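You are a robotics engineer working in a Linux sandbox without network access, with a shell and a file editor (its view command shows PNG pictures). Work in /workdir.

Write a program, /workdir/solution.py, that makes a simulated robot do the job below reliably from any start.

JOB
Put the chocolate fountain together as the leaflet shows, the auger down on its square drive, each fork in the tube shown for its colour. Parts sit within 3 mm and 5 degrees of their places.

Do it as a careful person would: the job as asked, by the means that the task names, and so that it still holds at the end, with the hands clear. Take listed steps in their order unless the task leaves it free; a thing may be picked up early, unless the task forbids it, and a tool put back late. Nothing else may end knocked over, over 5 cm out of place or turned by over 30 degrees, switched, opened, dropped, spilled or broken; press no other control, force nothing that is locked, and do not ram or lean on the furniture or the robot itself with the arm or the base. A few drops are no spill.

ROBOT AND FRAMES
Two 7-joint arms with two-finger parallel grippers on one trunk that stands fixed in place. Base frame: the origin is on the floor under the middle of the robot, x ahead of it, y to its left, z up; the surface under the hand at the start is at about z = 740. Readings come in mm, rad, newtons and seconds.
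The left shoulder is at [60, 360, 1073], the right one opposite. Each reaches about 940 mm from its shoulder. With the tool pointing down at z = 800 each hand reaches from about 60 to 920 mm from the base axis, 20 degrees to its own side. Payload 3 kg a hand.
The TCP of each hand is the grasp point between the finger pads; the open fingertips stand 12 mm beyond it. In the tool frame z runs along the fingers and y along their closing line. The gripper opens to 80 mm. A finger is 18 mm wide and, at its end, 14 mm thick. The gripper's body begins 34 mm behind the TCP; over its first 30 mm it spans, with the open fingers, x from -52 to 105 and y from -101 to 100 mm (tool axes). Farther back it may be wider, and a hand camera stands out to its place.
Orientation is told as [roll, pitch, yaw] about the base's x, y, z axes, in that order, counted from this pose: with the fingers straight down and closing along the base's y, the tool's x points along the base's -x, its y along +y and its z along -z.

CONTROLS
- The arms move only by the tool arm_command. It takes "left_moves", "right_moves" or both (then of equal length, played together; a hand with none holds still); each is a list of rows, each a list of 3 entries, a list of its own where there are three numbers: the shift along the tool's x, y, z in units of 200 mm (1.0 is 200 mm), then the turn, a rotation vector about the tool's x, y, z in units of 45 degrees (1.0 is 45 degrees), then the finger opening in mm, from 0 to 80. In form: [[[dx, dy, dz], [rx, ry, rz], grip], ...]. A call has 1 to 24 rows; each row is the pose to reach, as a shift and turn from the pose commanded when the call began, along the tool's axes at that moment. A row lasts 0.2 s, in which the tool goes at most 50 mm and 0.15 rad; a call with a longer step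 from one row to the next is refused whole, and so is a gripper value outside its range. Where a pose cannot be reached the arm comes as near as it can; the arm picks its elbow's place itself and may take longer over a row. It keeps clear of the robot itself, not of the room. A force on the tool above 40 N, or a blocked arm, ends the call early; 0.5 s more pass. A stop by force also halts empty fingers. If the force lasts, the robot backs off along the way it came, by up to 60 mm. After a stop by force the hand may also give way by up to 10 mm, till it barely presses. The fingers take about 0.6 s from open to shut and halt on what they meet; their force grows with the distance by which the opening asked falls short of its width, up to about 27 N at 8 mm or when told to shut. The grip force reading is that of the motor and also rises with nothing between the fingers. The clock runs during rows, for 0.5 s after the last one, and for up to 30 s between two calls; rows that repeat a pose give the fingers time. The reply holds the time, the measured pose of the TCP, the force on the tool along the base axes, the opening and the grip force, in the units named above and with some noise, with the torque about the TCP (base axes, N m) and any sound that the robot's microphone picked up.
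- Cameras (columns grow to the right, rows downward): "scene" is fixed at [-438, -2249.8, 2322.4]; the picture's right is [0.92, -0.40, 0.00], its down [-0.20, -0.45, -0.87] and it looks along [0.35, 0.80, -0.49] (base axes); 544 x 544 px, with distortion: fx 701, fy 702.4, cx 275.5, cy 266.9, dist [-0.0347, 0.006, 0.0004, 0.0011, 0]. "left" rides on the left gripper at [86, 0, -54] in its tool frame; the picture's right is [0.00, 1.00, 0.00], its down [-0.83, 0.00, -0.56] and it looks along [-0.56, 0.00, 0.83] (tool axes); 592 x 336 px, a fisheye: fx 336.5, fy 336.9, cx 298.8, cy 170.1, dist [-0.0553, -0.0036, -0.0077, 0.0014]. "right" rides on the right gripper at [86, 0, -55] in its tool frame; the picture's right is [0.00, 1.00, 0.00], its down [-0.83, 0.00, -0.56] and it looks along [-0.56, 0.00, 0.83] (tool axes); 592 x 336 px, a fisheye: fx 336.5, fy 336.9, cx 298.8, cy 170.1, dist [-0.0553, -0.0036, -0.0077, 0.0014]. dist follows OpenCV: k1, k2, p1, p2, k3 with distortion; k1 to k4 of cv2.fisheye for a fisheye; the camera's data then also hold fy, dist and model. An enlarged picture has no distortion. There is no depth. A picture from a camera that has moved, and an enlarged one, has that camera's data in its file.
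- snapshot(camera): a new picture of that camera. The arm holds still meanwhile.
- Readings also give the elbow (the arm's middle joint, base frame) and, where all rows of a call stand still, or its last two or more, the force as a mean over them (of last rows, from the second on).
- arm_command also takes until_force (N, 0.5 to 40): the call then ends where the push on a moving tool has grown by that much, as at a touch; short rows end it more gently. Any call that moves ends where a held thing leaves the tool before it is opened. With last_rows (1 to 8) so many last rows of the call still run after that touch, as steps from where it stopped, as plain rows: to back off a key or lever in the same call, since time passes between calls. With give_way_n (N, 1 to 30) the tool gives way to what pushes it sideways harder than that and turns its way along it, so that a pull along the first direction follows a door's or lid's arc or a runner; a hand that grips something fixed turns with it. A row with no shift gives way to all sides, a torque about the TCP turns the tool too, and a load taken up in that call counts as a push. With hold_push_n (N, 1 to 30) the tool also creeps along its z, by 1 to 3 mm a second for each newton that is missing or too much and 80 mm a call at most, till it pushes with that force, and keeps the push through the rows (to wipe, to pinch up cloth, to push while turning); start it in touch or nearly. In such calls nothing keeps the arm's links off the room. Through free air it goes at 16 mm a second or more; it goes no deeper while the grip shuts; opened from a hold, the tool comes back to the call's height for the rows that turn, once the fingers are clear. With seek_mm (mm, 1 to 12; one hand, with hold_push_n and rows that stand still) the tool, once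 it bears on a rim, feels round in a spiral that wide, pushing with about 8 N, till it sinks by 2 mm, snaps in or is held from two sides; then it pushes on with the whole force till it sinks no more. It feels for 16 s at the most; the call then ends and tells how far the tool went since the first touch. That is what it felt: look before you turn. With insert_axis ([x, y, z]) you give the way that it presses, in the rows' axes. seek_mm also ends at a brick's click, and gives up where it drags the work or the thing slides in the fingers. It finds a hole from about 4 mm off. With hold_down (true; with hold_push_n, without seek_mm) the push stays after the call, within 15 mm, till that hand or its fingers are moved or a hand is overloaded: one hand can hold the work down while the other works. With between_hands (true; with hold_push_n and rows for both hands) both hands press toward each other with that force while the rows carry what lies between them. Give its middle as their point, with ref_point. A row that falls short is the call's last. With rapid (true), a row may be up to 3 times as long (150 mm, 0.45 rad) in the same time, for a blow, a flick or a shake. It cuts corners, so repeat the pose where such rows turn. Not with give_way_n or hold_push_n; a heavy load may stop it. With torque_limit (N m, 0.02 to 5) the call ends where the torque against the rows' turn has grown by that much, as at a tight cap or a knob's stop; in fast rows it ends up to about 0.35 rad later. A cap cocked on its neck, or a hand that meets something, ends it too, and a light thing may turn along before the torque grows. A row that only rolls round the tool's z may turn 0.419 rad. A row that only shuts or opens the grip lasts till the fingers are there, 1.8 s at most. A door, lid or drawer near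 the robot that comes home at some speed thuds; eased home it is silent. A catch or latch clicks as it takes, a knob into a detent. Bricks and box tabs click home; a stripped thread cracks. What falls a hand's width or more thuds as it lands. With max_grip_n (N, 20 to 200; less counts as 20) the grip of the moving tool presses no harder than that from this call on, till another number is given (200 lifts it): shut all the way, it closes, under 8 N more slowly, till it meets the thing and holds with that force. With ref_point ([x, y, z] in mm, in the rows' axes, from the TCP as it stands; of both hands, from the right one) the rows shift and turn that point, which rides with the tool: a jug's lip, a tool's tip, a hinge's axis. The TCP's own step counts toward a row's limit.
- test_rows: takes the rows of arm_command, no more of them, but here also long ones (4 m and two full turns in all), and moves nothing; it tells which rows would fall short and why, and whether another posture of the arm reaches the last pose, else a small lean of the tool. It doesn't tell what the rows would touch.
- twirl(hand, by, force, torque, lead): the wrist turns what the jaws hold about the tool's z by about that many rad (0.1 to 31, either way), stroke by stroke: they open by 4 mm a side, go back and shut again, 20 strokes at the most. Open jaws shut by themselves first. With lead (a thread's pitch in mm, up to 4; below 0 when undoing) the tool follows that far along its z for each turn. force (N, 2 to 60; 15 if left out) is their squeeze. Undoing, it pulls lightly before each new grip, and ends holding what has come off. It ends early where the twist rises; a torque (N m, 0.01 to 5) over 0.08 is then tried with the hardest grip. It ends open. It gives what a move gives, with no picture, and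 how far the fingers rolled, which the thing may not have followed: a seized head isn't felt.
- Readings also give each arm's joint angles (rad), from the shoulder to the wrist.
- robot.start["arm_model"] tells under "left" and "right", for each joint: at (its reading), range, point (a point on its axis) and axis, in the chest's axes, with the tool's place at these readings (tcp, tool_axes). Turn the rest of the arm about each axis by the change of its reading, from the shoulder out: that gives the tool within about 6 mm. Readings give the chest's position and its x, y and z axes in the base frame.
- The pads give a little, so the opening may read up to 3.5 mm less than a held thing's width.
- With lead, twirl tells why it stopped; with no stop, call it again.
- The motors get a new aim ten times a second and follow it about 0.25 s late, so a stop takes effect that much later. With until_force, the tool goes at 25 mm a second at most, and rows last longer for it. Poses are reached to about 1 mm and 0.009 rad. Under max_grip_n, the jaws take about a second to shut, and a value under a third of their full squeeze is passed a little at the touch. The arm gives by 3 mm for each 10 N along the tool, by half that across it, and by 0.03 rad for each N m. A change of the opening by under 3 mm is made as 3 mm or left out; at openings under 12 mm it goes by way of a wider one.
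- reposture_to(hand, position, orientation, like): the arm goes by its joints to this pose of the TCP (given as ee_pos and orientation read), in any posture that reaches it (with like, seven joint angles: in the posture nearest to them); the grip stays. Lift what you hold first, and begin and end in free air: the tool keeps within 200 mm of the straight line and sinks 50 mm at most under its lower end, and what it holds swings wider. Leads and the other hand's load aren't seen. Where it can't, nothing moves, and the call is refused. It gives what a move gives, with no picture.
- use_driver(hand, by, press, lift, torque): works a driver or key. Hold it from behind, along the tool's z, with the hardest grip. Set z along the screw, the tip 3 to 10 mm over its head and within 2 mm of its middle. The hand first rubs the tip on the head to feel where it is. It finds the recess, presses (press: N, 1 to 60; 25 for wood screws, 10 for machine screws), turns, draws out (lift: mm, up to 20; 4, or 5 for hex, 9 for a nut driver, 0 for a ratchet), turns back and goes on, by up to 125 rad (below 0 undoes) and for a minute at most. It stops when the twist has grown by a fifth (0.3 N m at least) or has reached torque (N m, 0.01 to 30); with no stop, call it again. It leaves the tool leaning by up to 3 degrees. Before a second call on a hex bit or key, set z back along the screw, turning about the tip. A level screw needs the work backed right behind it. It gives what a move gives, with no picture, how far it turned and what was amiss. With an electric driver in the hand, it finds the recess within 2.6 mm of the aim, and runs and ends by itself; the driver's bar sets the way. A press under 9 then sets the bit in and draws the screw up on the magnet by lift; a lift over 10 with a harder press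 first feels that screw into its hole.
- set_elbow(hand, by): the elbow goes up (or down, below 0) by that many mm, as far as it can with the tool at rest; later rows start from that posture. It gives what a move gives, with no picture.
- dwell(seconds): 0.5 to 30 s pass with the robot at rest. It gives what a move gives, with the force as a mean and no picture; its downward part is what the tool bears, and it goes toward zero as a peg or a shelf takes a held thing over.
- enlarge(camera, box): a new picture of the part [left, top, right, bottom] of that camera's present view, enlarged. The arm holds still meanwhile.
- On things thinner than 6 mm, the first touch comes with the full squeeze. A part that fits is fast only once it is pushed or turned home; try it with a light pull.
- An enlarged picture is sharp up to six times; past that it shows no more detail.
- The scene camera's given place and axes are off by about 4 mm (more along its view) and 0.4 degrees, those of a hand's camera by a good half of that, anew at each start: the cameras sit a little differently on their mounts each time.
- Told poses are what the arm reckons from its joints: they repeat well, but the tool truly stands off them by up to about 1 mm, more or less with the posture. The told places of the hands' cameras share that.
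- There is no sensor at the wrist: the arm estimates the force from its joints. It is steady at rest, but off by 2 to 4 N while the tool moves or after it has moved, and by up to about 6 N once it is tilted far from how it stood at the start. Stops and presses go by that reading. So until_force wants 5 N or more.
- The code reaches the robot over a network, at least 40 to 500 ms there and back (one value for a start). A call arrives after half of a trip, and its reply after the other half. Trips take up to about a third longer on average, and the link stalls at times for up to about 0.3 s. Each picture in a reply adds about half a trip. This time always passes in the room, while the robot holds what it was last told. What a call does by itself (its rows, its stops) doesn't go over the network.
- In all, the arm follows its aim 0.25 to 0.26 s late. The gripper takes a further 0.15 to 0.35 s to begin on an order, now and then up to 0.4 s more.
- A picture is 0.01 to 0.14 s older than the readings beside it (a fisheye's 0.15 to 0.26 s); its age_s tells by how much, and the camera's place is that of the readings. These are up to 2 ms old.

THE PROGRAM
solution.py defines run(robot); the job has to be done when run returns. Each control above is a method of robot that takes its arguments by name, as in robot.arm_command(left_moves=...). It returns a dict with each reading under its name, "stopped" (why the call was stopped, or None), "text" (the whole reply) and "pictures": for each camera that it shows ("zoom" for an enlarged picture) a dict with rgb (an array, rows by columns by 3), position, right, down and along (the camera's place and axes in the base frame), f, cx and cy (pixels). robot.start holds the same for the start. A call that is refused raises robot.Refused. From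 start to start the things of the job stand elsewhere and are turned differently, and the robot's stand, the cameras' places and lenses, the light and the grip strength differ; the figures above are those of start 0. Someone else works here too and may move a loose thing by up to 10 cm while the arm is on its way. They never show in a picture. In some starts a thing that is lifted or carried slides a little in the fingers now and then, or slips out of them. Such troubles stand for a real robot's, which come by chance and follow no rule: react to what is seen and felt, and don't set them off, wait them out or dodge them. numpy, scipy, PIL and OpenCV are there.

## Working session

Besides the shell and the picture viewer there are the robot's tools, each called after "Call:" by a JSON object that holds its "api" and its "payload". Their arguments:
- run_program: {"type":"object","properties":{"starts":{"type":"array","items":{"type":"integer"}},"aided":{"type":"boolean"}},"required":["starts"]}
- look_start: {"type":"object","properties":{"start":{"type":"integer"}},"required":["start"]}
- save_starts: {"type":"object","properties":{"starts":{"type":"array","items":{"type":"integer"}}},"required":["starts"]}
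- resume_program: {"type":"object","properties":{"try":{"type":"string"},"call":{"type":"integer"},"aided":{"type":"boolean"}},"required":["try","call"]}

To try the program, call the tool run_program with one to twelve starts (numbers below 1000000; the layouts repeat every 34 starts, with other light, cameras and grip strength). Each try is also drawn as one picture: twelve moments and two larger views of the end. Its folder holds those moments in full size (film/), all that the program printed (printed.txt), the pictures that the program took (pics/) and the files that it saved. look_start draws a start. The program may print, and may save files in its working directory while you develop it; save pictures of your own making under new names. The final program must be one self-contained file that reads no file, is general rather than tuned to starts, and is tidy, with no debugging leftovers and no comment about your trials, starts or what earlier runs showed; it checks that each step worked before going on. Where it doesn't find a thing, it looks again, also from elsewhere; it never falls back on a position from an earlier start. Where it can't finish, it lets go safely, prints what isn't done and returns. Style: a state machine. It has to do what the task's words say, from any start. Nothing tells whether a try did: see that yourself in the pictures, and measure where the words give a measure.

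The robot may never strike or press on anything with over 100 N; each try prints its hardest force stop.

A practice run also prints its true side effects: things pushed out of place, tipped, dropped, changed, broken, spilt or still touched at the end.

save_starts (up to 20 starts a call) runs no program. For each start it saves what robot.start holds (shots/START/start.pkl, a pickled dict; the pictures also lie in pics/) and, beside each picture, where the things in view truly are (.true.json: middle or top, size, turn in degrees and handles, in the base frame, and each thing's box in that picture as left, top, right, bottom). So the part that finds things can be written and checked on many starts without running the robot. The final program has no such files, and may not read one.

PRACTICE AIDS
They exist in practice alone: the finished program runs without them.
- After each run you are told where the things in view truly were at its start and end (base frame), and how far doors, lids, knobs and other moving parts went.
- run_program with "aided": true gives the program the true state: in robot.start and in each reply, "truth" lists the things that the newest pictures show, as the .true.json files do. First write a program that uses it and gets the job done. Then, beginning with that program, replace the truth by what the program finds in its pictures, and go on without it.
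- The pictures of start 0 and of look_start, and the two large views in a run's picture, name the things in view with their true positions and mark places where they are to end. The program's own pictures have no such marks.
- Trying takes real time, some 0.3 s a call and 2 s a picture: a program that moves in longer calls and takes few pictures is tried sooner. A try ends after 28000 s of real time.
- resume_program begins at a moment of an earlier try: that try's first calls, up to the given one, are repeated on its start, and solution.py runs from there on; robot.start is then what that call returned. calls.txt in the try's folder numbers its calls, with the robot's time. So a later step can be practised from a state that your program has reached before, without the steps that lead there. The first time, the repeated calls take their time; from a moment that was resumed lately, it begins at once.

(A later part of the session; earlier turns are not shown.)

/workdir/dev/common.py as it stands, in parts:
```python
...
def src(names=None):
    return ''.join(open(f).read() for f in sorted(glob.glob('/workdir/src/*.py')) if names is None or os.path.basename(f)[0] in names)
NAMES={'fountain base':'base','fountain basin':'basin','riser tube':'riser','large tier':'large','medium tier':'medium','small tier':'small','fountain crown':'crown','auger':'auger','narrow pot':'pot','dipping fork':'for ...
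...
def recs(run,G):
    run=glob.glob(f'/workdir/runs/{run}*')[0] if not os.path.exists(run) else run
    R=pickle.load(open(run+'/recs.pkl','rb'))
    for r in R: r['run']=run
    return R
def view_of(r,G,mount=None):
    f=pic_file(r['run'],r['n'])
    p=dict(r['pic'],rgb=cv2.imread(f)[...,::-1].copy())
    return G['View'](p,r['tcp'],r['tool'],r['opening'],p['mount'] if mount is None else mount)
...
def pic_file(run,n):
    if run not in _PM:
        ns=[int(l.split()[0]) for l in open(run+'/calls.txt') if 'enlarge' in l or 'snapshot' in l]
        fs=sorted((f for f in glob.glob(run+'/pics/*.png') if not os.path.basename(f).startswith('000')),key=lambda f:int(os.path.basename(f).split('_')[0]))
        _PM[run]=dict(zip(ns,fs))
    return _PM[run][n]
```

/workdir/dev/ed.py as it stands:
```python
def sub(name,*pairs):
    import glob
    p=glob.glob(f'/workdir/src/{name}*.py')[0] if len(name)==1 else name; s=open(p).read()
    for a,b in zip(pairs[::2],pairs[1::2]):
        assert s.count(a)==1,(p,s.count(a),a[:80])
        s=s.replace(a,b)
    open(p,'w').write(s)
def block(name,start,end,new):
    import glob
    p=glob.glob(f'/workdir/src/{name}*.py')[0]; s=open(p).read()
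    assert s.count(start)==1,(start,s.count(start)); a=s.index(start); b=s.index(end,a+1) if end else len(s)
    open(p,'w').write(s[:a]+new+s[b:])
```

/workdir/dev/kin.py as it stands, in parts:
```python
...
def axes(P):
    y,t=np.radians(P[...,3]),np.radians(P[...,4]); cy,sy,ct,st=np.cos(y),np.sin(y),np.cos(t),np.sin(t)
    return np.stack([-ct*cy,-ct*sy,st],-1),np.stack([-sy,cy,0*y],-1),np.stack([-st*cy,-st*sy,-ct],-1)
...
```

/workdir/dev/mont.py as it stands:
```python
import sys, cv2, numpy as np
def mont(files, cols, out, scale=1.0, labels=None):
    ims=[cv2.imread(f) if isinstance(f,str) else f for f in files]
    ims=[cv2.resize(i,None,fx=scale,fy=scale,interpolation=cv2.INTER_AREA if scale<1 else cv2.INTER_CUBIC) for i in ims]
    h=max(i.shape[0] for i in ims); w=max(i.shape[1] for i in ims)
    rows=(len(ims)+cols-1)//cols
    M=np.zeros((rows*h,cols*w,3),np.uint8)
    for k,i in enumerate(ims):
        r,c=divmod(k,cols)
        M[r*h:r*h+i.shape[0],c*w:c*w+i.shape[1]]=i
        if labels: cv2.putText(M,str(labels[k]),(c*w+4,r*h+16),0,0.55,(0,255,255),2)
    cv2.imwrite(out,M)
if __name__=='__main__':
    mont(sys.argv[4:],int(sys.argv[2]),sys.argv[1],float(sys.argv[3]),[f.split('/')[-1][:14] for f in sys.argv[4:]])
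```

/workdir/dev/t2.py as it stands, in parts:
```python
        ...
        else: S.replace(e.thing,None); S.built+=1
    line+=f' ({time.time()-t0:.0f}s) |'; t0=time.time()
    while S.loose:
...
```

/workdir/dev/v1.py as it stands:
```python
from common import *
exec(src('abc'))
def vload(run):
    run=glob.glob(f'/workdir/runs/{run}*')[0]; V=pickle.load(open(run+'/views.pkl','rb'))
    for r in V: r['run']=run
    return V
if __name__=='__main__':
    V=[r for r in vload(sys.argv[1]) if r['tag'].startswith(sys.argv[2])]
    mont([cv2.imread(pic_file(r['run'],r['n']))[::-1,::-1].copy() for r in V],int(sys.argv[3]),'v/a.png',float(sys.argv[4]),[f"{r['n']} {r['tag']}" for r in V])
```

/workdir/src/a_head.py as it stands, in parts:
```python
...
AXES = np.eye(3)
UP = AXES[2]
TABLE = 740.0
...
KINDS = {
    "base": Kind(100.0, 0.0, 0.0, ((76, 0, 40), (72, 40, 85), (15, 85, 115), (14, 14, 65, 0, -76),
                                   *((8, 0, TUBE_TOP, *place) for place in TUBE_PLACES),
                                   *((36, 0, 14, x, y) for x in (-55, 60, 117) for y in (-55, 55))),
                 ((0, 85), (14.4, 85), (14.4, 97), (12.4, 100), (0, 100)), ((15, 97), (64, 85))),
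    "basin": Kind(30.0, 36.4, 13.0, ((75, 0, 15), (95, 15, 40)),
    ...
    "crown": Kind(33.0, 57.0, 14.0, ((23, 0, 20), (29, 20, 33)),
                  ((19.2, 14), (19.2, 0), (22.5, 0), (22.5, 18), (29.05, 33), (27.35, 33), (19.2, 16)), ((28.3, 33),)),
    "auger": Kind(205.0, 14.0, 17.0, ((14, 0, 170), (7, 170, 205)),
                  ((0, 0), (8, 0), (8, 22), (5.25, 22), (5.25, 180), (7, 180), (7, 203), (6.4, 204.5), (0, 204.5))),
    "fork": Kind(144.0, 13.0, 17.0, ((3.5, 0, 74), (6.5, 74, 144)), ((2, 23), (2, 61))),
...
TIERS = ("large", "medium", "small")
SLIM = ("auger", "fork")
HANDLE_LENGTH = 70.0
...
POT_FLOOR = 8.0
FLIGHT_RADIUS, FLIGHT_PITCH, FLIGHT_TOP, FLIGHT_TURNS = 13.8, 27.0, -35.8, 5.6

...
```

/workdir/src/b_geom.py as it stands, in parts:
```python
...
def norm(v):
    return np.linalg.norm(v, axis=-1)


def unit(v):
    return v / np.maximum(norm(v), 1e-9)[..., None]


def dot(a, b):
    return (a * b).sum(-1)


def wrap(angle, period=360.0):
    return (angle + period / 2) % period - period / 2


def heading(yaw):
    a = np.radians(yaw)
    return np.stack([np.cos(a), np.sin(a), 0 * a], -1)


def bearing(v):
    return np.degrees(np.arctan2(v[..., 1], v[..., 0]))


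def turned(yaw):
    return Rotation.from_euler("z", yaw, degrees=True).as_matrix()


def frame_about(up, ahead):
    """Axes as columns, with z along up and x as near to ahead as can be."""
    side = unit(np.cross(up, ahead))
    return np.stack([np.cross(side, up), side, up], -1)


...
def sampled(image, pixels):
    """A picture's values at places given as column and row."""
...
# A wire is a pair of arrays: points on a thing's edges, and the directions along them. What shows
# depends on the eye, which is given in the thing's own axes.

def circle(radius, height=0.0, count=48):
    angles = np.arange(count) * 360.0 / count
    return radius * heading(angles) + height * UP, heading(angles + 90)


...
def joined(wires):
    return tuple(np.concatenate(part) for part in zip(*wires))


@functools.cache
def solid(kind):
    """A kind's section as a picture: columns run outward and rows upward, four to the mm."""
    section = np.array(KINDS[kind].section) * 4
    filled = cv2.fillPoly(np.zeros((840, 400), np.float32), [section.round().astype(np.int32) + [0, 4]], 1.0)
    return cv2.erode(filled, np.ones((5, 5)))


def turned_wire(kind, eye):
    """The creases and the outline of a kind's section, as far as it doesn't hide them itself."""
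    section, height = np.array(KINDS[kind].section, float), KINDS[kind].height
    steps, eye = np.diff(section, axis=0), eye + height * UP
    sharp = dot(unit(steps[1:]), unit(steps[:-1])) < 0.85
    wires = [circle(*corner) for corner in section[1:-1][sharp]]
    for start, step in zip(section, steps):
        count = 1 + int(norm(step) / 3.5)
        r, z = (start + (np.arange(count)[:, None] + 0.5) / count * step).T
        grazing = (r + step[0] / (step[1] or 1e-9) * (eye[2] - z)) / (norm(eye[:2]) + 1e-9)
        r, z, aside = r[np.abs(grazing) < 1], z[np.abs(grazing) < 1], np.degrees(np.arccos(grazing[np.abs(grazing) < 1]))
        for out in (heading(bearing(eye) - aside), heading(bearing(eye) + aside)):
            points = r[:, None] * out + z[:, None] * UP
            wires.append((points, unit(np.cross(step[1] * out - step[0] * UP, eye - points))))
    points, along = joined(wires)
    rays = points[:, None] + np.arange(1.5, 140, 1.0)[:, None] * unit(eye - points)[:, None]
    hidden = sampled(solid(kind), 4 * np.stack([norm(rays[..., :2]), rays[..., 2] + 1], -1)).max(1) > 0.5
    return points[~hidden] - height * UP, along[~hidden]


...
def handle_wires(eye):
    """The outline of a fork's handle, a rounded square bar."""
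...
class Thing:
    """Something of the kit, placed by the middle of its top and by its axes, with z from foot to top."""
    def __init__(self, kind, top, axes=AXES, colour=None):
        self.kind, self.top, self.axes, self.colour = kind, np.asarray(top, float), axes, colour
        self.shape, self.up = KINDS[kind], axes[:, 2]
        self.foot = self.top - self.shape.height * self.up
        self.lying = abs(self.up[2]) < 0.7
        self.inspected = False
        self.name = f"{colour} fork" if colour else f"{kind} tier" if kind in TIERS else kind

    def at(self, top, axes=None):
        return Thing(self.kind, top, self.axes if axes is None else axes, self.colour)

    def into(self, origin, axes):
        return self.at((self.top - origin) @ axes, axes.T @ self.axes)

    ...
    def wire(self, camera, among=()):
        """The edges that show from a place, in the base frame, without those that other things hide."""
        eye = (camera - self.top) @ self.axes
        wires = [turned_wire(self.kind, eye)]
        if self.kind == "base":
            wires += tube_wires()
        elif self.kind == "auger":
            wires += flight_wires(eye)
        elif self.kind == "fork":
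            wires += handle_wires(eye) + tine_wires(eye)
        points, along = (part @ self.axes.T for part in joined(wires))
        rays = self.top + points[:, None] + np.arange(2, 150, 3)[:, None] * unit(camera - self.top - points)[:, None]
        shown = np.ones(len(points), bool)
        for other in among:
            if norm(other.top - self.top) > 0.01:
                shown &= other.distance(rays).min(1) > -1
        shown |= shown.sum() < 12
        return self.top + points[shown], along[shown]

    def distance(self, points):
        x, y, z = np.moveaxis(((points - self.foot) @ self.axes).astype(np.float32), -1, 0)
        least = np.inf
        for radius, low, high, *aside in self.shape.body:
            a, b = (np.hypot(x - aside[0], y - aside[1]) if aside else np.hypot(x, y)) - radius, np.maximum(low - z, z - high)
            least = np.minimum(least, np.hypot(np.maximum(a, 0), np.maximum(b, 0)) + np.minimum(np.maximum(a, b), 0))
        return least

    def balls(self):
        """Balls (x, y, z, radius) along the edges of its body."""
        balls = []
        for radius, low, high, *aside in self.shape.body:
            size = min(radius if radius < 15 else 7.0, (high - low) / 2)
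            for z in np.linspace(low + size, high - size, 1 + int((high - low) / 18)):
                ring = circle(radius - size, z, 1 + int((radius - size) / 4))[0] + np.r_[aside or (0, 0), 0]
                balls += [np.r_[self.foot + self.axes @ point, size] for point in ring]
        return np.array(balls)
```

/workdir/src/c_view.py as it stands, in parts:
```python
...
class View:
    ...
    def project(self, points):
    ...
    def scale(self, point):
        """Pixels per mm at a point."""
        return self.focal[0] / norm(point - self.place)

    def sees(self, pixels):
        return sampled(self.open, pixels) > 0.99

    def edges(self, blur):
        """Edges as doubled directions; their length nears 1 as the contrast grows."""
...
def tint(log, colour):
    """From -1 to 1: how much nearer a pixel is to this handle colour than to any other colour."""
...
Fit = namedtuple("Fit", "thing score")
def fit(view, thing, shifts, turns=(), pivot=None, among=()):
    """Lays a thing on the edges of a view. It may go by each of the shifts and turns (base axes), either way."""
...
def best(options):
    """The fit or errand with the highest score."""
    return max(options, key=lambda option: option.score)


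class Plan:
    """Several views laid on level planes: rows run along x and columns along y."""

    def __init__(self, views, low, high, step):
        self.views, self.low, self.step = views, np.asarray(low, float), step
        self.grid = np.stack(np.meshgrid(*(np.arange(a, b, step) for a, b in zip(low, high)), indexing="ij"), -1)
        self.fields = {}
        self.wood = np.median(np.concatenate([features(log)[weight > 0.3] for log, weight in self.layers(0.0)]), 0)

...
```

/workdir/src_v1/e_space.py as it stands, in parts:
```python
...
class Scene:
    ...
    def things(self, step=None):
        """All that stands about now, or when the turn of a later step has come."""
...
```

View /workdir/v/a.png

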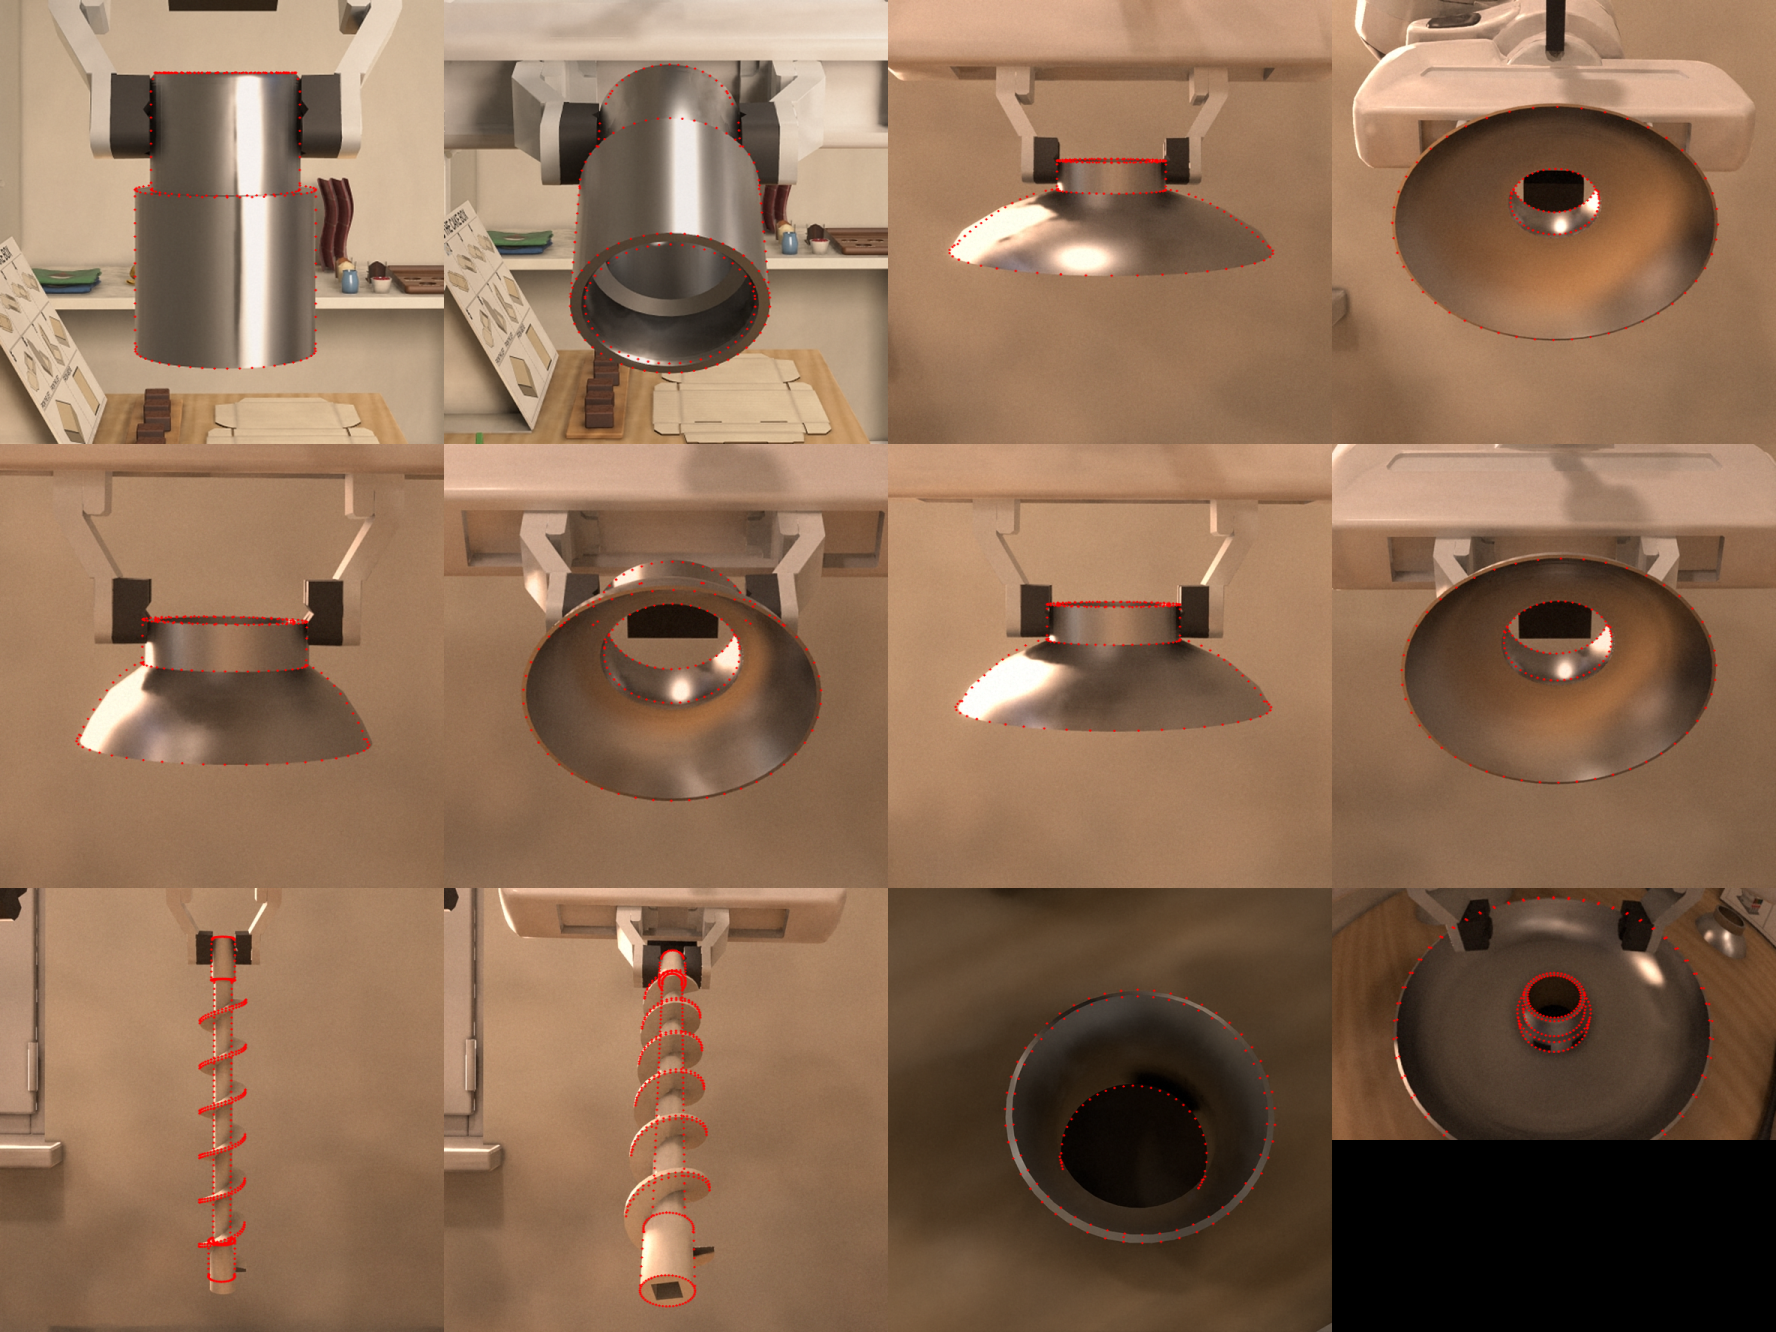

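```bash
cd /workdir; cat > dev/v3.py <<'E'
from v1 import *
exec(src('abc'))
np.set_printoptions(suppress=True,precision=2,linewidth=200)
V={r['n']:r for r in vload('023')}
items=[(view_of(V[n],globals()),Thing(*V[n]['pic']['held']),[x for x in V[n]['pic']['truth'] if x['name']=='auger']) for n in (337,340)]
for r in recs('022_start10',globals()):
    if r['n']==443 and len(items)<3: items.append((view_of(r,globals()),Thing(*r['found']),[x for x in r['pic']['truth'] if x['name']=='auger']))
for v,th,t in items: print(th.top,th.up,bearing(th.axes[:,0]),t)
for pitch in (25.5,26,26.3,26.6,27,27.3):
    FLIGHT_PITCH=pitch; out=[]
    for v,th,t in items:
        f=best(fit(v,th.at(th.top,th.axes@turned(a)),AXES*2.5,list(AXES*1.5)+[20*th.up]) for a in range(0,360,30))
        out.append(f"{f.score:.2f} {f.thing.top-th.top} dyaw {wrap(bearing(f.thing.axes[:,0])-t[0]['yaw']):.0f}")
    print(pitch,*out,sep=' | ')
im=items[0][0].rgb[::-1,::-1,::-1][20:570,230:360]; cv2.imwrite('v/a.png',cv2.resize(np.ascontiguousarray(np.rot90(im)),None,fx=3,fy=3,interpolation=cv2.INTER_CUBIC))
E
python dev/v3.py
```

```text
[ 499.95   39.7  1232.85] [-0.01 -0.    1.  ] -22.735820691518054 [{'name': 'auger', 'centre': [500.0, 39.0, 1130.0], 'size': [28.0, 28.0, 205.0], 'yaw': -12.0, 'tilt': 0, 'foot_top_z': [1027.0, 1232.0]}]
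[ 499.98   41.98 1215.04] [0.   0.82 0.58] -13.08454088041085 [{'name': 'auger', 'centre': [500.0, -43.0, 1156.0], 'size': [28.0, 28.0, 205.0], 'yaw': -7.0, 'tilt': 55, 'foot_top_z': [1084.0, 1229.0]}]
[ 580.45   -5.27 1265.  ] [-0.02  0.02  1.  ] -151.36976936381146 [{'name': 'auger', 'centre': [582.0, -7.0, 1161.0], 'size': [28.0, 28.0, 205.0], 'yaw': -135.0, 'tilt': 0, 'foot_top_z': [1059.0, 1264.0]}]
25.5 | 0.35 [ 1.19 -0.81  0.29] dyaw 37 | 0.50 [ 0.8  -0.01  1.07] dyaw 13 | 0.43 [ 0.2   0.21 -0.01] dyaw -6
26 | 0.38 [ 0.53 -1.19 -0.04] dyaw 19 | 0.51 [0.89 0.79 0.01] dyaw -7 | 0.43 [ 0.16  0.15 -0.1 ] dyaw -8
26.3 | 0.36 [0.3  0.99 0.04] dyaw 14 | 0.49 [ 0.8   0.5  -0.87] dyaw -22 | 0.43 [ 1.36 -1.08 -0.35] dyaw 3
26.6 | 0.34 [ 1.36  0.57 -0.03] dyaw 1 | 0.49 [ 0.9   0.89 -0.1 ] dyaw -21 | 0.42 [ 0.85 -0.52 -0.31] dyaw -1
27 | 0.35 [1.37 2.44 1.13] dyaw 4 | 0.45 [0.74 0.79 1.25] dyaw -53 | 0.38 [ 0.71 -0.59 -0.29] dyaw -27
27.3 | 0.31 [1.11 2.21 1.2 ] dyaw -0 | 0.43 [0.77 0.63 1.21] dyaw -53 | 0.39 [ 1.3  -1.39 -0.46] dyaw 4
```

View /workdir/v/a.png

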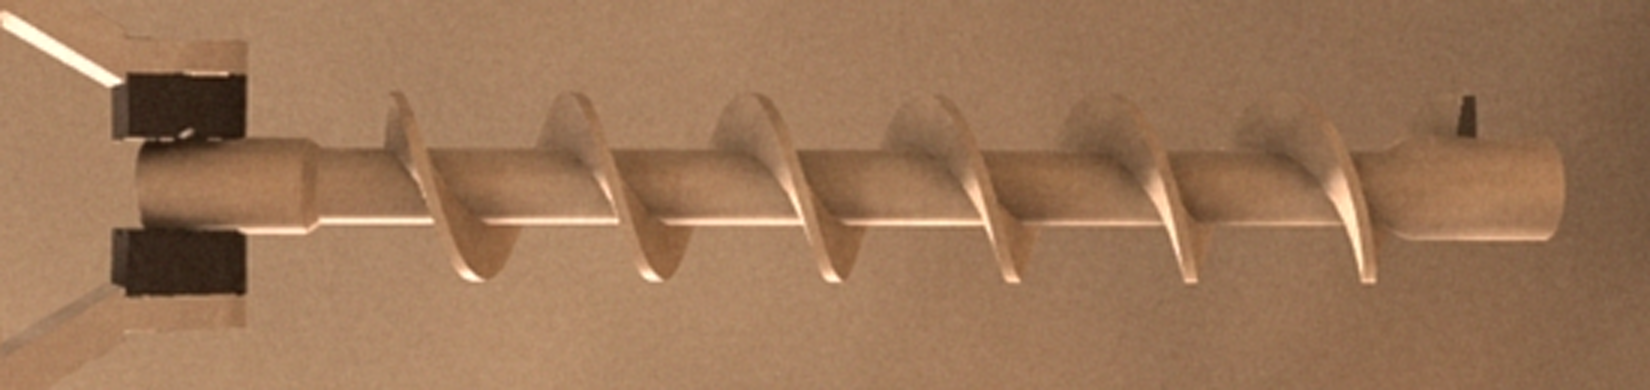

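```bash
cd /workdir/dev; python - <<'E'
from ed import *
sub('a','((0, 0), (8, 0), (8, 22), (5.25, 22), (5.25, 180), (7, 180), (7, 203), (6.4, 204.5), (0, 204.5))','((0, 0), (7.4, 0), (7.4, 21), (5.5, 25), (5.5, 179), (7, 180.5), (7, 202), (6.4, 204.4), (0, 204.4))',
 '13.8, 27.0, -35.8, 5.6','13.8, 25.83, -36.4, 6',
 '(22.5, 18), (29.05, 33), (27.35, 33), (19.2, 16))','(22.5, 18), (29.05, 33), (27.35, 33), (21, 20), (19.2, 14))')
sub('b','def circle(radius, height=0.0, count=48):','def circle(radius, height, count):','wires = [circle(*corner) for corner in section[1:-1][sharp]]','wires = [circle(radius, z, int(np.clip(3 * radius, 24, 48))) for radius, z in section[1:-1][sharp]]')
E
cd ..; cat > dev/v4.py <<'E'
from common import *
exec(src('abc'))
np.set_printoptions(suppress=True,precision=1,linewidth=200)
from collections import defaultdict
S=defaultdict(list)
for run in ('022_start10','022_start2','022_start18','022_start29'):
    R=recs(run,globals())
    for n in sorted({r['n'] for r in R}):
        r=max((r for r in R if r['n']==n and r['found'][0]!='pot'),key=lambda r:r['score'],default=None)
        if r is None or r['state'] in('check_seated','sight_tower') or (len(sys.argv)>1 and r['found'][0] not in sys.argv[1:]): continue
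        v=view_of(r,globals()); th=Thing(*r['found'])
        f=fit(v,th,AXES*([1.5,1.5,0.3] if r['state']=='take' else 1.5),[25*th.up,*AXES[:2]] if th.kind=='auger' else [])
        S[th.kind,r['state']].append((r['score'],f.score,norm(f.thing.top-th.top)))
        if th.kind=='auger': print(n,round(f.score,2),[wrap(bearing(f.thing.axes[:,0])-t['yaw']) for t in r['pic']['truth'] if t['name']=='auger'])
for k,v in sorted(S.items()): v=np.array(v); print(k,len(v),'old %.2f/%.2f new %.2f/%.2f d %.1f'%(v[:,0].mean(),v[:,0].min(),v[:,1].mean(),v[:,1].min(),v[:,2].max()))
E
python dev/v4.py; python dev/v1.py 023 close 4 0.6
```

```text
431 0.39 [np.float64(-7.373230710446165)]
443 0.5 [np.float64(-15.065301256009548)]
('auger', 'seat') 1 old 0.56/0.56 new 0.50/0.50 d 0.2
('auger', 'take') 1 old 0.53/0.53 new 0.39/0.39 d 0.6
('base', 'calibrate') 40 old 0.77/0.72 new 0.78/0.73 d 0.5
('basin', 'seat') 6 old 0.62/0.55 new 0.63/0.61 d 1.4
('basin', 'take') 4 old 0.66/0.65 new 0.61/0.60 d 0.2
('crown', 'put_aside') 2 old 0.65/0.62 new 0.58/0.56 d 1.6
('crown', 'seat') 1 old 0.53/0.53 new 0.54/0.54 d 0.3
('crown', 'take') 3 old 0.65/0.62 new 0.66/0.60 d 0.2
('fork', 'hand_over') 4 old 0.73/0.73 new 0.76/0.76 d 0.1
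('fork', 'inspect_forks') 4 old 0.80/0.79 new 0.81/0.79 d 1.3
('fork', 'plant') 4 old 0.83/0.81 new 0.83/0.81 d 0.3
('fork', 'take') 4 old 0.77/0.75 new 0.77/0.74 d 0.6
('large', 'seat') 4 old 0.69/0.67 new 0.66/0.64 d 0.0
('large', 'take') 5 old 0.66/0.65 new 0.64/0.64 d 0.1
('medium', 'seat') 4 old 0.68/0.64 new 0.65/0.58 d 0.0
('medium', 'take') 4 old 0.68/0.65 new 0.65/0.63 d 0.2
('riser', 'seat') 10 old 0.75/0.70 new 0.75/0.68 d 0.1
('riser', 'take') 12 old 0.67/0.63 new 0.67/0.63 d 0.3
('small', 'seat') 2 old 0.70/0.68 new 0.63/0.62 d 0.1
('small', 'take') 2 old 0.75/0.75 new 0.70/0.70 d 0.0
('tube', 'plant') 4 old 0.84/0.81 new 0.85/0.84 d 0.0
```

View /workdir/v/a.png

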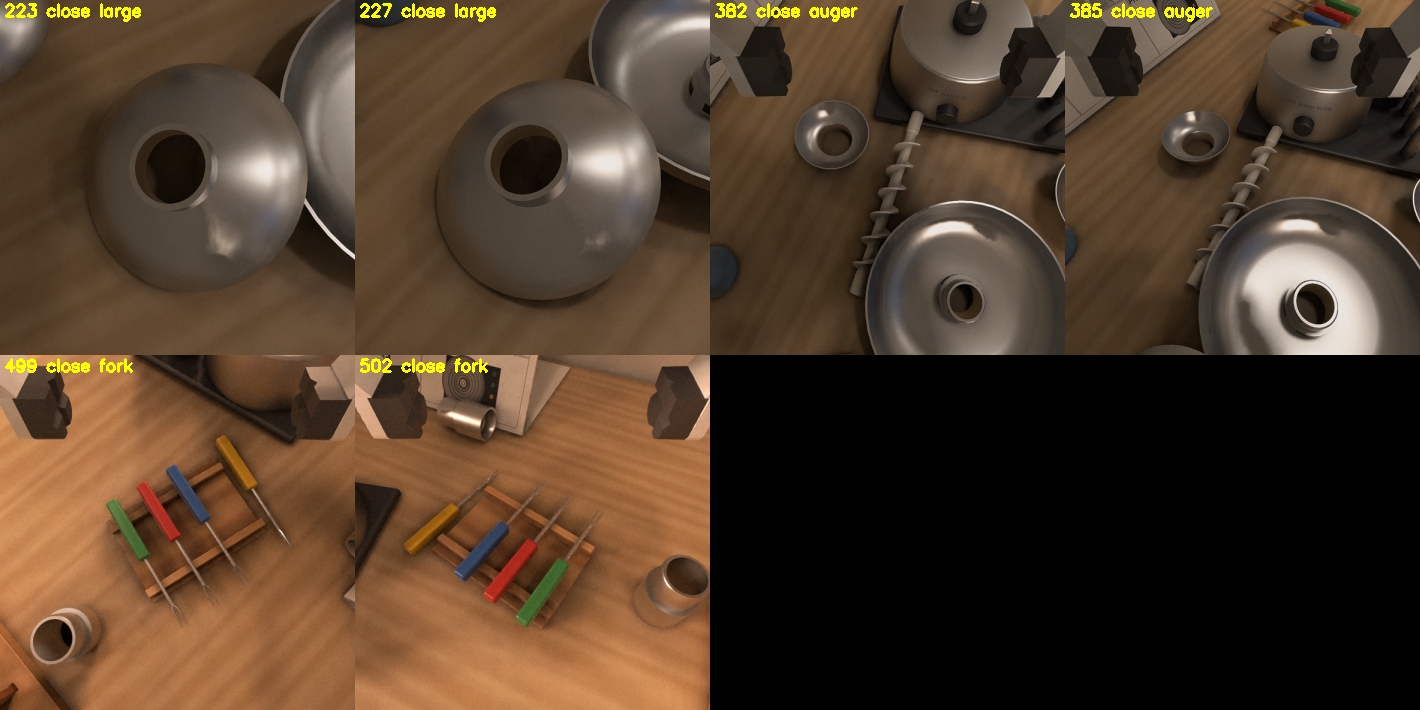

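```bash
cd /workdir/dev; python - <<'E'
from ed import *
block('b','@functools.cache','def turned_wire','''@functools.cache
def section_field(kind):
    """How far places lie outside a kind's section, two to the mm from 100 under its foot."""
    corners = (np.array(KINDS[kind].section) + [0, 100]) * 2
    solid = cv2.fillPoly(np.zeros((800, 400), np.uint8), [corners.round().astype(np.int32)], 1)
    return (cv2.distanceTransform(1 - solid, cv2.DIST_L2, 5) - cv2.distanceTransform(solid, cv2.DIST_L2, 5) + solid) / 2


def section_distance(kind, points):
    return sampled(section_field(kind), 2 * np.stack([np.hypot(points[..., 0], points[..., 1]), points[..., 2] + 100], -1))


''')
sub('b','''    rays = points[:, None] + np.arange(1.5, 140, 1.0)[:, None] * unit(eye - points)[:, None]
    hidden = sampled(solid(kind), 4 * np.stack([norm(rays[..., :2]), rays[..., 2] + 1], -1)).max(1) > 0.5
    return points[~hidden] - height * UP, along[~hidden]''','''    shown = section_distance(kind, rays(points, eye)).min(1) > GRAZING
    return points[shown] - height * UP, along[shown]''',
'''def turned_wire(kind, eye):''','''def rays(points, eye):
    return points[:, None] + np.arange(2, 140, 1.2)[:, None] * unit(eye - points)[:, None]


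def turned_wire(kind, eye):''',
'''# depends on the eye, which is given in the thing's own axes.
''','''# depends on the eye, which is given in the thing's own axes.
GRAZING = -0.6

''',
'''        rays = self.top + points[:, None] + np.arange(2, 150, 3)[:, None] * unit(camera - self.top - points)[:, None]
        shown = np.ones(len(points), bool)
''','''        sight, shown = rays(self.top + points, camera), np.ones(len(points), bool)
''','other.distance(rays).min(1) > -1','other.distance(sight).min(1) > GRAZING',
'''        x, y, z = np.moveaxis(((points - self.foot) @ self.axes).astype(np.float32), -1, 0)
        least = np.inf
''','''        points = ((points - self.foot) @ self.axes).astype(np.float32)
        if self.kind in HOLLOW:
            return section_distance(self.kind, points)
        (x, y, z), least = np.moveaxis(points, -1, 0), np.inf
''',
'''        self.foot = self.top - self.shape.height * self.up
        self.lying = abs(self.up[2]) < 0.7
''','''        self.foot = self.top - self.shape.height * self.up
        self.middle, self.tilt = (self.top + self.foot) / 2, np.degrees(np.arccos(np.clip(self.up[2], -1, 1)))
        self.lying = abs(self.up[2]) < 0.7
''',
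'''    def into(self, origin, axes):''','''    def laid(self, middle, up):
        """The thing with its middle at a place and its top toward up."""
        return self.at(middle + self.shape.height / 2 * up, frame_about(up, UP + 1e-3 * AXES[0]))

    def into(self, origin, axes):''',
'''    def balls(self):''','''    def drop(self, up):
        """How far it reaches under its middle when its top is toward up."""
        outline = self.shape.section if self.kind in HOLLOW else [(r, z) for r, *ends in self.shape.body for z in ends]
        radius, height = np.array(outline, float).T
        return (radius * norm(up[..., :2])[..., None] + (self.shape.height / 2 - height) * up[..., 2:]).max(-1)

    def balls(self):''')
sub('a','SLIM = ("auger", "fork")','HOLLOW, SLIM = ("basin", "riser", "crown", *TIERS), ("auger", "fork")\nLYING_TILTS = {"riser": 90.0, "crown": 79.0, "small": 118.0, "auger": 90.0, "fork": 90.0}')
sub('c','class Plan:','''class Search:
    """Seeks a thing in any pose, in several views at once. A guess is its middle and the way its top points."""

    STEP, POINTS = 7.5, 48

    def __init__(self, views, thing, known):
        self.views, self.thing, self.known, self.chance = views, thing, known, np.random.default_rng(0)
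        self.size = max(thing.shape.height / 2, *(body[0] for body in thing.shape.body))
        distance = min(norm(view.place - thing.middle) for view in views)
        outlines = [self._outline(angle, np.clip(distance, 220, 400)) for angle in np.arange(0, 181, self.STEP)]
        self.points, self.doubled = np.array(outlines, np.complex64).transpose(1, 0, 2)
        self.gates = [self._gate(view) for view in views]

    def _outline(self, angle, distance):
        """Points spread over its edges as they show from this far off its axis, and their doubled normals."""
        along, across, toward = Rotation.from_euler("y", angle, degrees=True).as_matrix().T
        eye = distance * toward - self.thing.shape.height / 2 * UP
        points, ways = joined([turned_wire(self.thing.kind, eye), *(handle_wires(eye) if self.thing.colour else [])])
        flat, ahead = ((p - eye) @ (-along + 1j * across) * distance / ((eye - p) @ toward) for p in (points, points + 0.1 * ways))
        chosen = [0]
        while len(chosen) < self.POINTS:
            chosen.append(np.abs(flat[:, None] - flat[chosen]).min(1).argmax())
        return flat[chosen], -np.exp(2j * np.angle(ahead - flat))[chosen]

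    def _gate(self, view):
        """How much each pixel's edge counts: for a fork, mostly those beside its colour."""
        if not self.thing.colour:
            return view.open
        reach = 3 + 2 * int(2 * view.scale(self.thing.middle))
        return 0.4 + 0.6 * cv2.dilate(np.float32(tint(view.log, self.thing.colour) > 0.1), np.ones((reach, reach)))

    def scores(self, guesses, blur):
        total, weight = np.zeros(len(guesses)), np.full(len(guesses), 0.15)
        for view, gate in zip(self.views, self.gates):
            inside = np.flatnonzero(view.sees(view.project(guesses[:, :3])))
            if not len(inside):
                continue
            image = np.dstack([view.edges(blur * np.median(view.scale(guesses[inside, :3]))) * gate[..., None], view.open])
            for some in np.array_split(inside, 1 + len(inside) // 20000):
                middle, up = guesses[some, :3], guesses[some, 3:]
                toward = unit(view.place - middle)
                along, row = unit(up - toward * dot(up, toward)[:, None]), np.degrees(np.arccos(np.clip(dot(up, toward), -1, 1)))
                centre, a, b = ((view.project(middle + shift) @ [1, 1j]).astype(np.complex64)[:, None]
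                                for shift in (0, along, np.cross(along, toward)))
                row = np.rint(row / self.STEP).astype(int)
                pixels = centre + (a - centre) * self.points[row].real + (b - centre) * self.points[row].imag
                x, y, seen = np.moveaxis(sampled(image, pixels.view(np.float32).reshape(len(some), -1, 2)), -1, 0)
                match = ((x - 1j * y) * self.doubled[row]).mean(1) * np.exp(2j * np.angle(a - centre))[:, 0]
                sharp = np.minimum(view.scale(middle), 1.0)
                total[some] += sharp * match.real
                weight[some] += sharp * seen.mean(1)
        return total / weight

    def _tolls(self, guesses):
        """For sinking into the table or a known thing, and less so for floating over them."""
        up = guesses[:, 3:]
        rims = np.array([point for radius, *ends in self.thing.shape.body for z in np.linspace(*ends, 3)[1:2]
                         for point in circle(0.75 * radius, z - self.thing.shape.height / 2, 6)[0]])
        points = guesses[:, None, :3] + rims @ frame_about(up, UP + 1e-3 * AXES[0]).transpose(0, 2, 1)
        over = guesses[:, 2] - self.thing.drop(up) - TABLE
        apart = np.min([np.full(len(up), np.inf), *(other.distance(points).min(1) for other in self.known)], 0)
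        inside = np.min([np.full(len(up), np.inf), *(norm(guesses[:, :3] - other.middle) for other in self.known)], 0) < 12
        return 0.02 * np.maximum(-2 - np.minimum(over, apart), 0) + 0.002 * np.clip(np.minimum(over, apart - 15), 0, 40) + inside

    def resting(self, places):
        """Guesses at these places: in the poses in which it rests on the table, or in any pose on top of things."""
        count, kind = len(places), self.thing.kind
        stable = [LYING_TILTS.get(kind, 0.0)] * 3 + [0.0, 180.0] * (kind in HOLLOW)
        askew = self.chance.random(count) < 0.5
        tilt = np.radians(self.chance.choice(stable, count) + askew * self.chance.normal(0, 25, count))
        up = np.sin(tilt)[:, None] * heading(self.chance.uniform(0, 360, count)) + np.cos(tilt)[:, None] * UP
        under = np.max([np.full(count, 10.0), *((other.top[2] - TABLE) * (norm(places - other.middle[:2]) < other.shape.body[0][0] + 15)
                                                for other in self.known)], 0)
        return np.c_[places, TABLE + self.thing.drop(up) + askew * under * self.chance.random(count), up]

    def around(self, guesses, spread, count):
        guesses = guesses[np.arange(count) % len(guesses)] + self.chance.normal(0, spread, (count, 6)) / np.repeat([1, self.size], 3)
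        return np.c_[guesses[:, :3], unit(guesses[:, 3:])]

    def leads(self, guesses, blurs):
        """Fits at different places, the best first, from guesses that are sifted and refined at these blurs."""
        for blur in blurs:
            scores = self.scores(guesses, blur)
            order = np.argsort(-scores)[:30000]
            guesses, scores = guesses[order], scores[order] - self._tolls(guesses[order])
            groups = []
            while len(groups) < 12 and scores.max() > -1:
                near = np.flatnonzero(norm(guesses[:, :3] - guesses[scores.argmax(), :3]) < 30)
                groups.append((scores.max(), guesses[near[np.argsort(-scores[near])[:60]]]))
                scores[near] = -np.inf
            kept = np.concatenate([group for _, group in groups])
            guesses = np.r_[kept, self.around(kept, blur, 15000), self.around(kept, 0.4 * blur, 15000)]
        return [Fit(self.thing.laid(group[0, :3], group[0, 3:]), score) for score, group in groups]

    def anywhere(self, low, high):
        """Leads on the whole table; it is sought most closely where it was last."""
        places = np.r_[self.chance.uniform(low, high, (700000, 2)), self.chance.normal(self.thing.middle[:2], 70, (300000, 2))]
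        return self.leads(self.resting(places), (3.0, 2.5, 2.0, 1.5, 1.2))

    def nearby(self, spread):
        """The best fit near the place where it is thought to be."""
        middle, up = self.thing.middle, self.thing.up
        guesses = np.r_[self.around(np.array([np.r_[middle, up], np.r_[middle, -up]]), spread, 60000),
                        self.resting(self.chance.normal(middle[:2], 1.5 * spread, (60000, 2)))]
        return self.leads(guesses, (2.5, 2.0, 1.5, 1.0, 0.8, 0.6))[0]


class Plan:''')
E
cd ..; cat > dev/v5.py <<'E'
from v1 import *
exec(src('abc'))
np.set_printoptions(suppress=True,precision=1,linewidth=200)
V=vload(sys.argv[1]); S=[r for r in V if r['tag'].startswith('survey')]
def rep(f,T):
    t=min((t for t in T if NAMES.get(t['name'])==f.thing.kind),key=lambda t:norm(f.thing.middle-t['centre']),default=None)
    return f"{f.score:.2f} {f.thing.middle.round()} t{f.thing.tilt:.0f}"+(f" [err {f.thing.middle-t['centre']} t{t['tilt']}]" if t and norm(f.thing.middle-t['centre'])<25 else '')
if __name__=='__main__':
  for i in range(0,len(S),6):
    G=S[i:i+6]; views=[view_of(r,globals()) for r in G]; T=[t for r in G for t in r['pic']['truth']]; known=[Thing(*k) for k in G[0]['known']]
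    extra=[Thing(k,np.array(p,float)) for k,p in (('crown',(500,0,900)),('small',(600,100,900)),('medium',(450,50,900)),('large',(520,350,900)))] if i==len(S)-6 else []
    for th in [Thing(*G[0]['pic']['drop'])]+extra:
        t0=time.time(); L=Search(views,th,known).anywhere((290,-500),(1060,700))
        print(G[0]['n'],th.name,f'{time.time()-t0:.0f}s',' | '.join(rep(f,T) for f in L[:3]),flush=True)
        C=[r for r in V if r['tag'].startswith('close') and 0<r['n']-G[-1]['n']<20]
        if C and th not in extra:
            t0=time.time(); cv=[view_of(r,globals()) for r in C]
            for l in L[:2]: print('    close',rep(Search(cv,l.thing,known).nearby(8),T),f'{time.time()-t0:.0f}s')
E
python dev/v5.py 023
```

```text
112 riser 6s 0.45 [508. 455. 777.] t11 | 0.42 [ 818. -319.  782.] t3 [err [-10.3   6.1   8.2] t0] | 0.42 [696. 440. 783.] t22
197 large tier 7s 0.48 [579.  -8. 844.] t6 | 0.42 [539. 382. 778.] t20 [err [ 2.9  2.2 -0.2] t19] | 0.42 [492. 229. 761.] t169
    close 0.00 [591.  29. 861.] t4 2s
    close 0.52 [536. 380. 779.] t18 [err [-0.4  0.5  0.9] t19] 5s
354 auger 7s 0.54 [828. -10. 753.] t90 | 0.53 [826. -54. 754.] t91 | 0.53 [641. 577. 752.] t90
    close 0.48 [825. -13. 753.] t90 2s
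    close 0.47 [820. -33. 756.] t93 3s
431 riser 8s 0.43 [ 652. -370.  784.] t4 [err [-7.   3.9 10. ] t0] | 0.36 [390.  79. 774.] t69 | 0.33 [494. -78. 776.] t131
474 yellow fork 8s 0.48 [ 683. -146.  744.] t88 [err [-0.9 -3.1 -1.6] t90] | 0.33 [ 653. -141.  745.] t89 | 0.32 [ 711. -158.  745.] t89
    close 0.61 [ 682. -145.  748.] t92 [err [-2.3 -2.1  1.5] t90] 2s
    close 0.61 [ 682. -145.  747.] t92 [err [-2.  -1.8  0.7] t90] 4s
474 crown 6s 0.48 [668. 138. 763.] t23 | 0.44 [385.  98. 772.] t19 | 0.44 [496. -65. 768.] t5 [err [-0.3 -0.9 -1.8] t0]
474 small tier 7s 0.66 [673. 133. 755.] t178 [err [ 0.9 -1.5 -0.8] t180] | 0.47 [384.  89. 759.] t174 | 0.42 [ 619. -228.  777.] t134
474 medium tier 6s 0.71 [382.  89. 758.] t176 [err [-0.7 -2.1  1.4] t180] | 0.38 [382. 103. 786.] t33 | 0.34 [793. 149. 767.] t133
474 large tier 6s 0.54 [536. 380. 780.] t21 [err [-0.2 -0.4  2.4] t19] | 0.46 [581.  -9. 839.] t3 | 0.36 [487. 239. 773.] t163
```

```bash
cd /workdir; cat > dev/v6.py <<'E'
from v1 import *
V=[r for r in vload(sys.argv[1]) if r['tag'].startswith('survey') and int(sys.argv[2])<=r['n']][:6]
mont([cv2.imread(pic_file(r['run'],r['n']))[::-1,::-1].copy() for r in V],3,'v/a.png',1.0,[f"{r['n']} {r['tag']}" for r in V])
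E
python dev/v6.py 023 431
```

```text
(no output)
```

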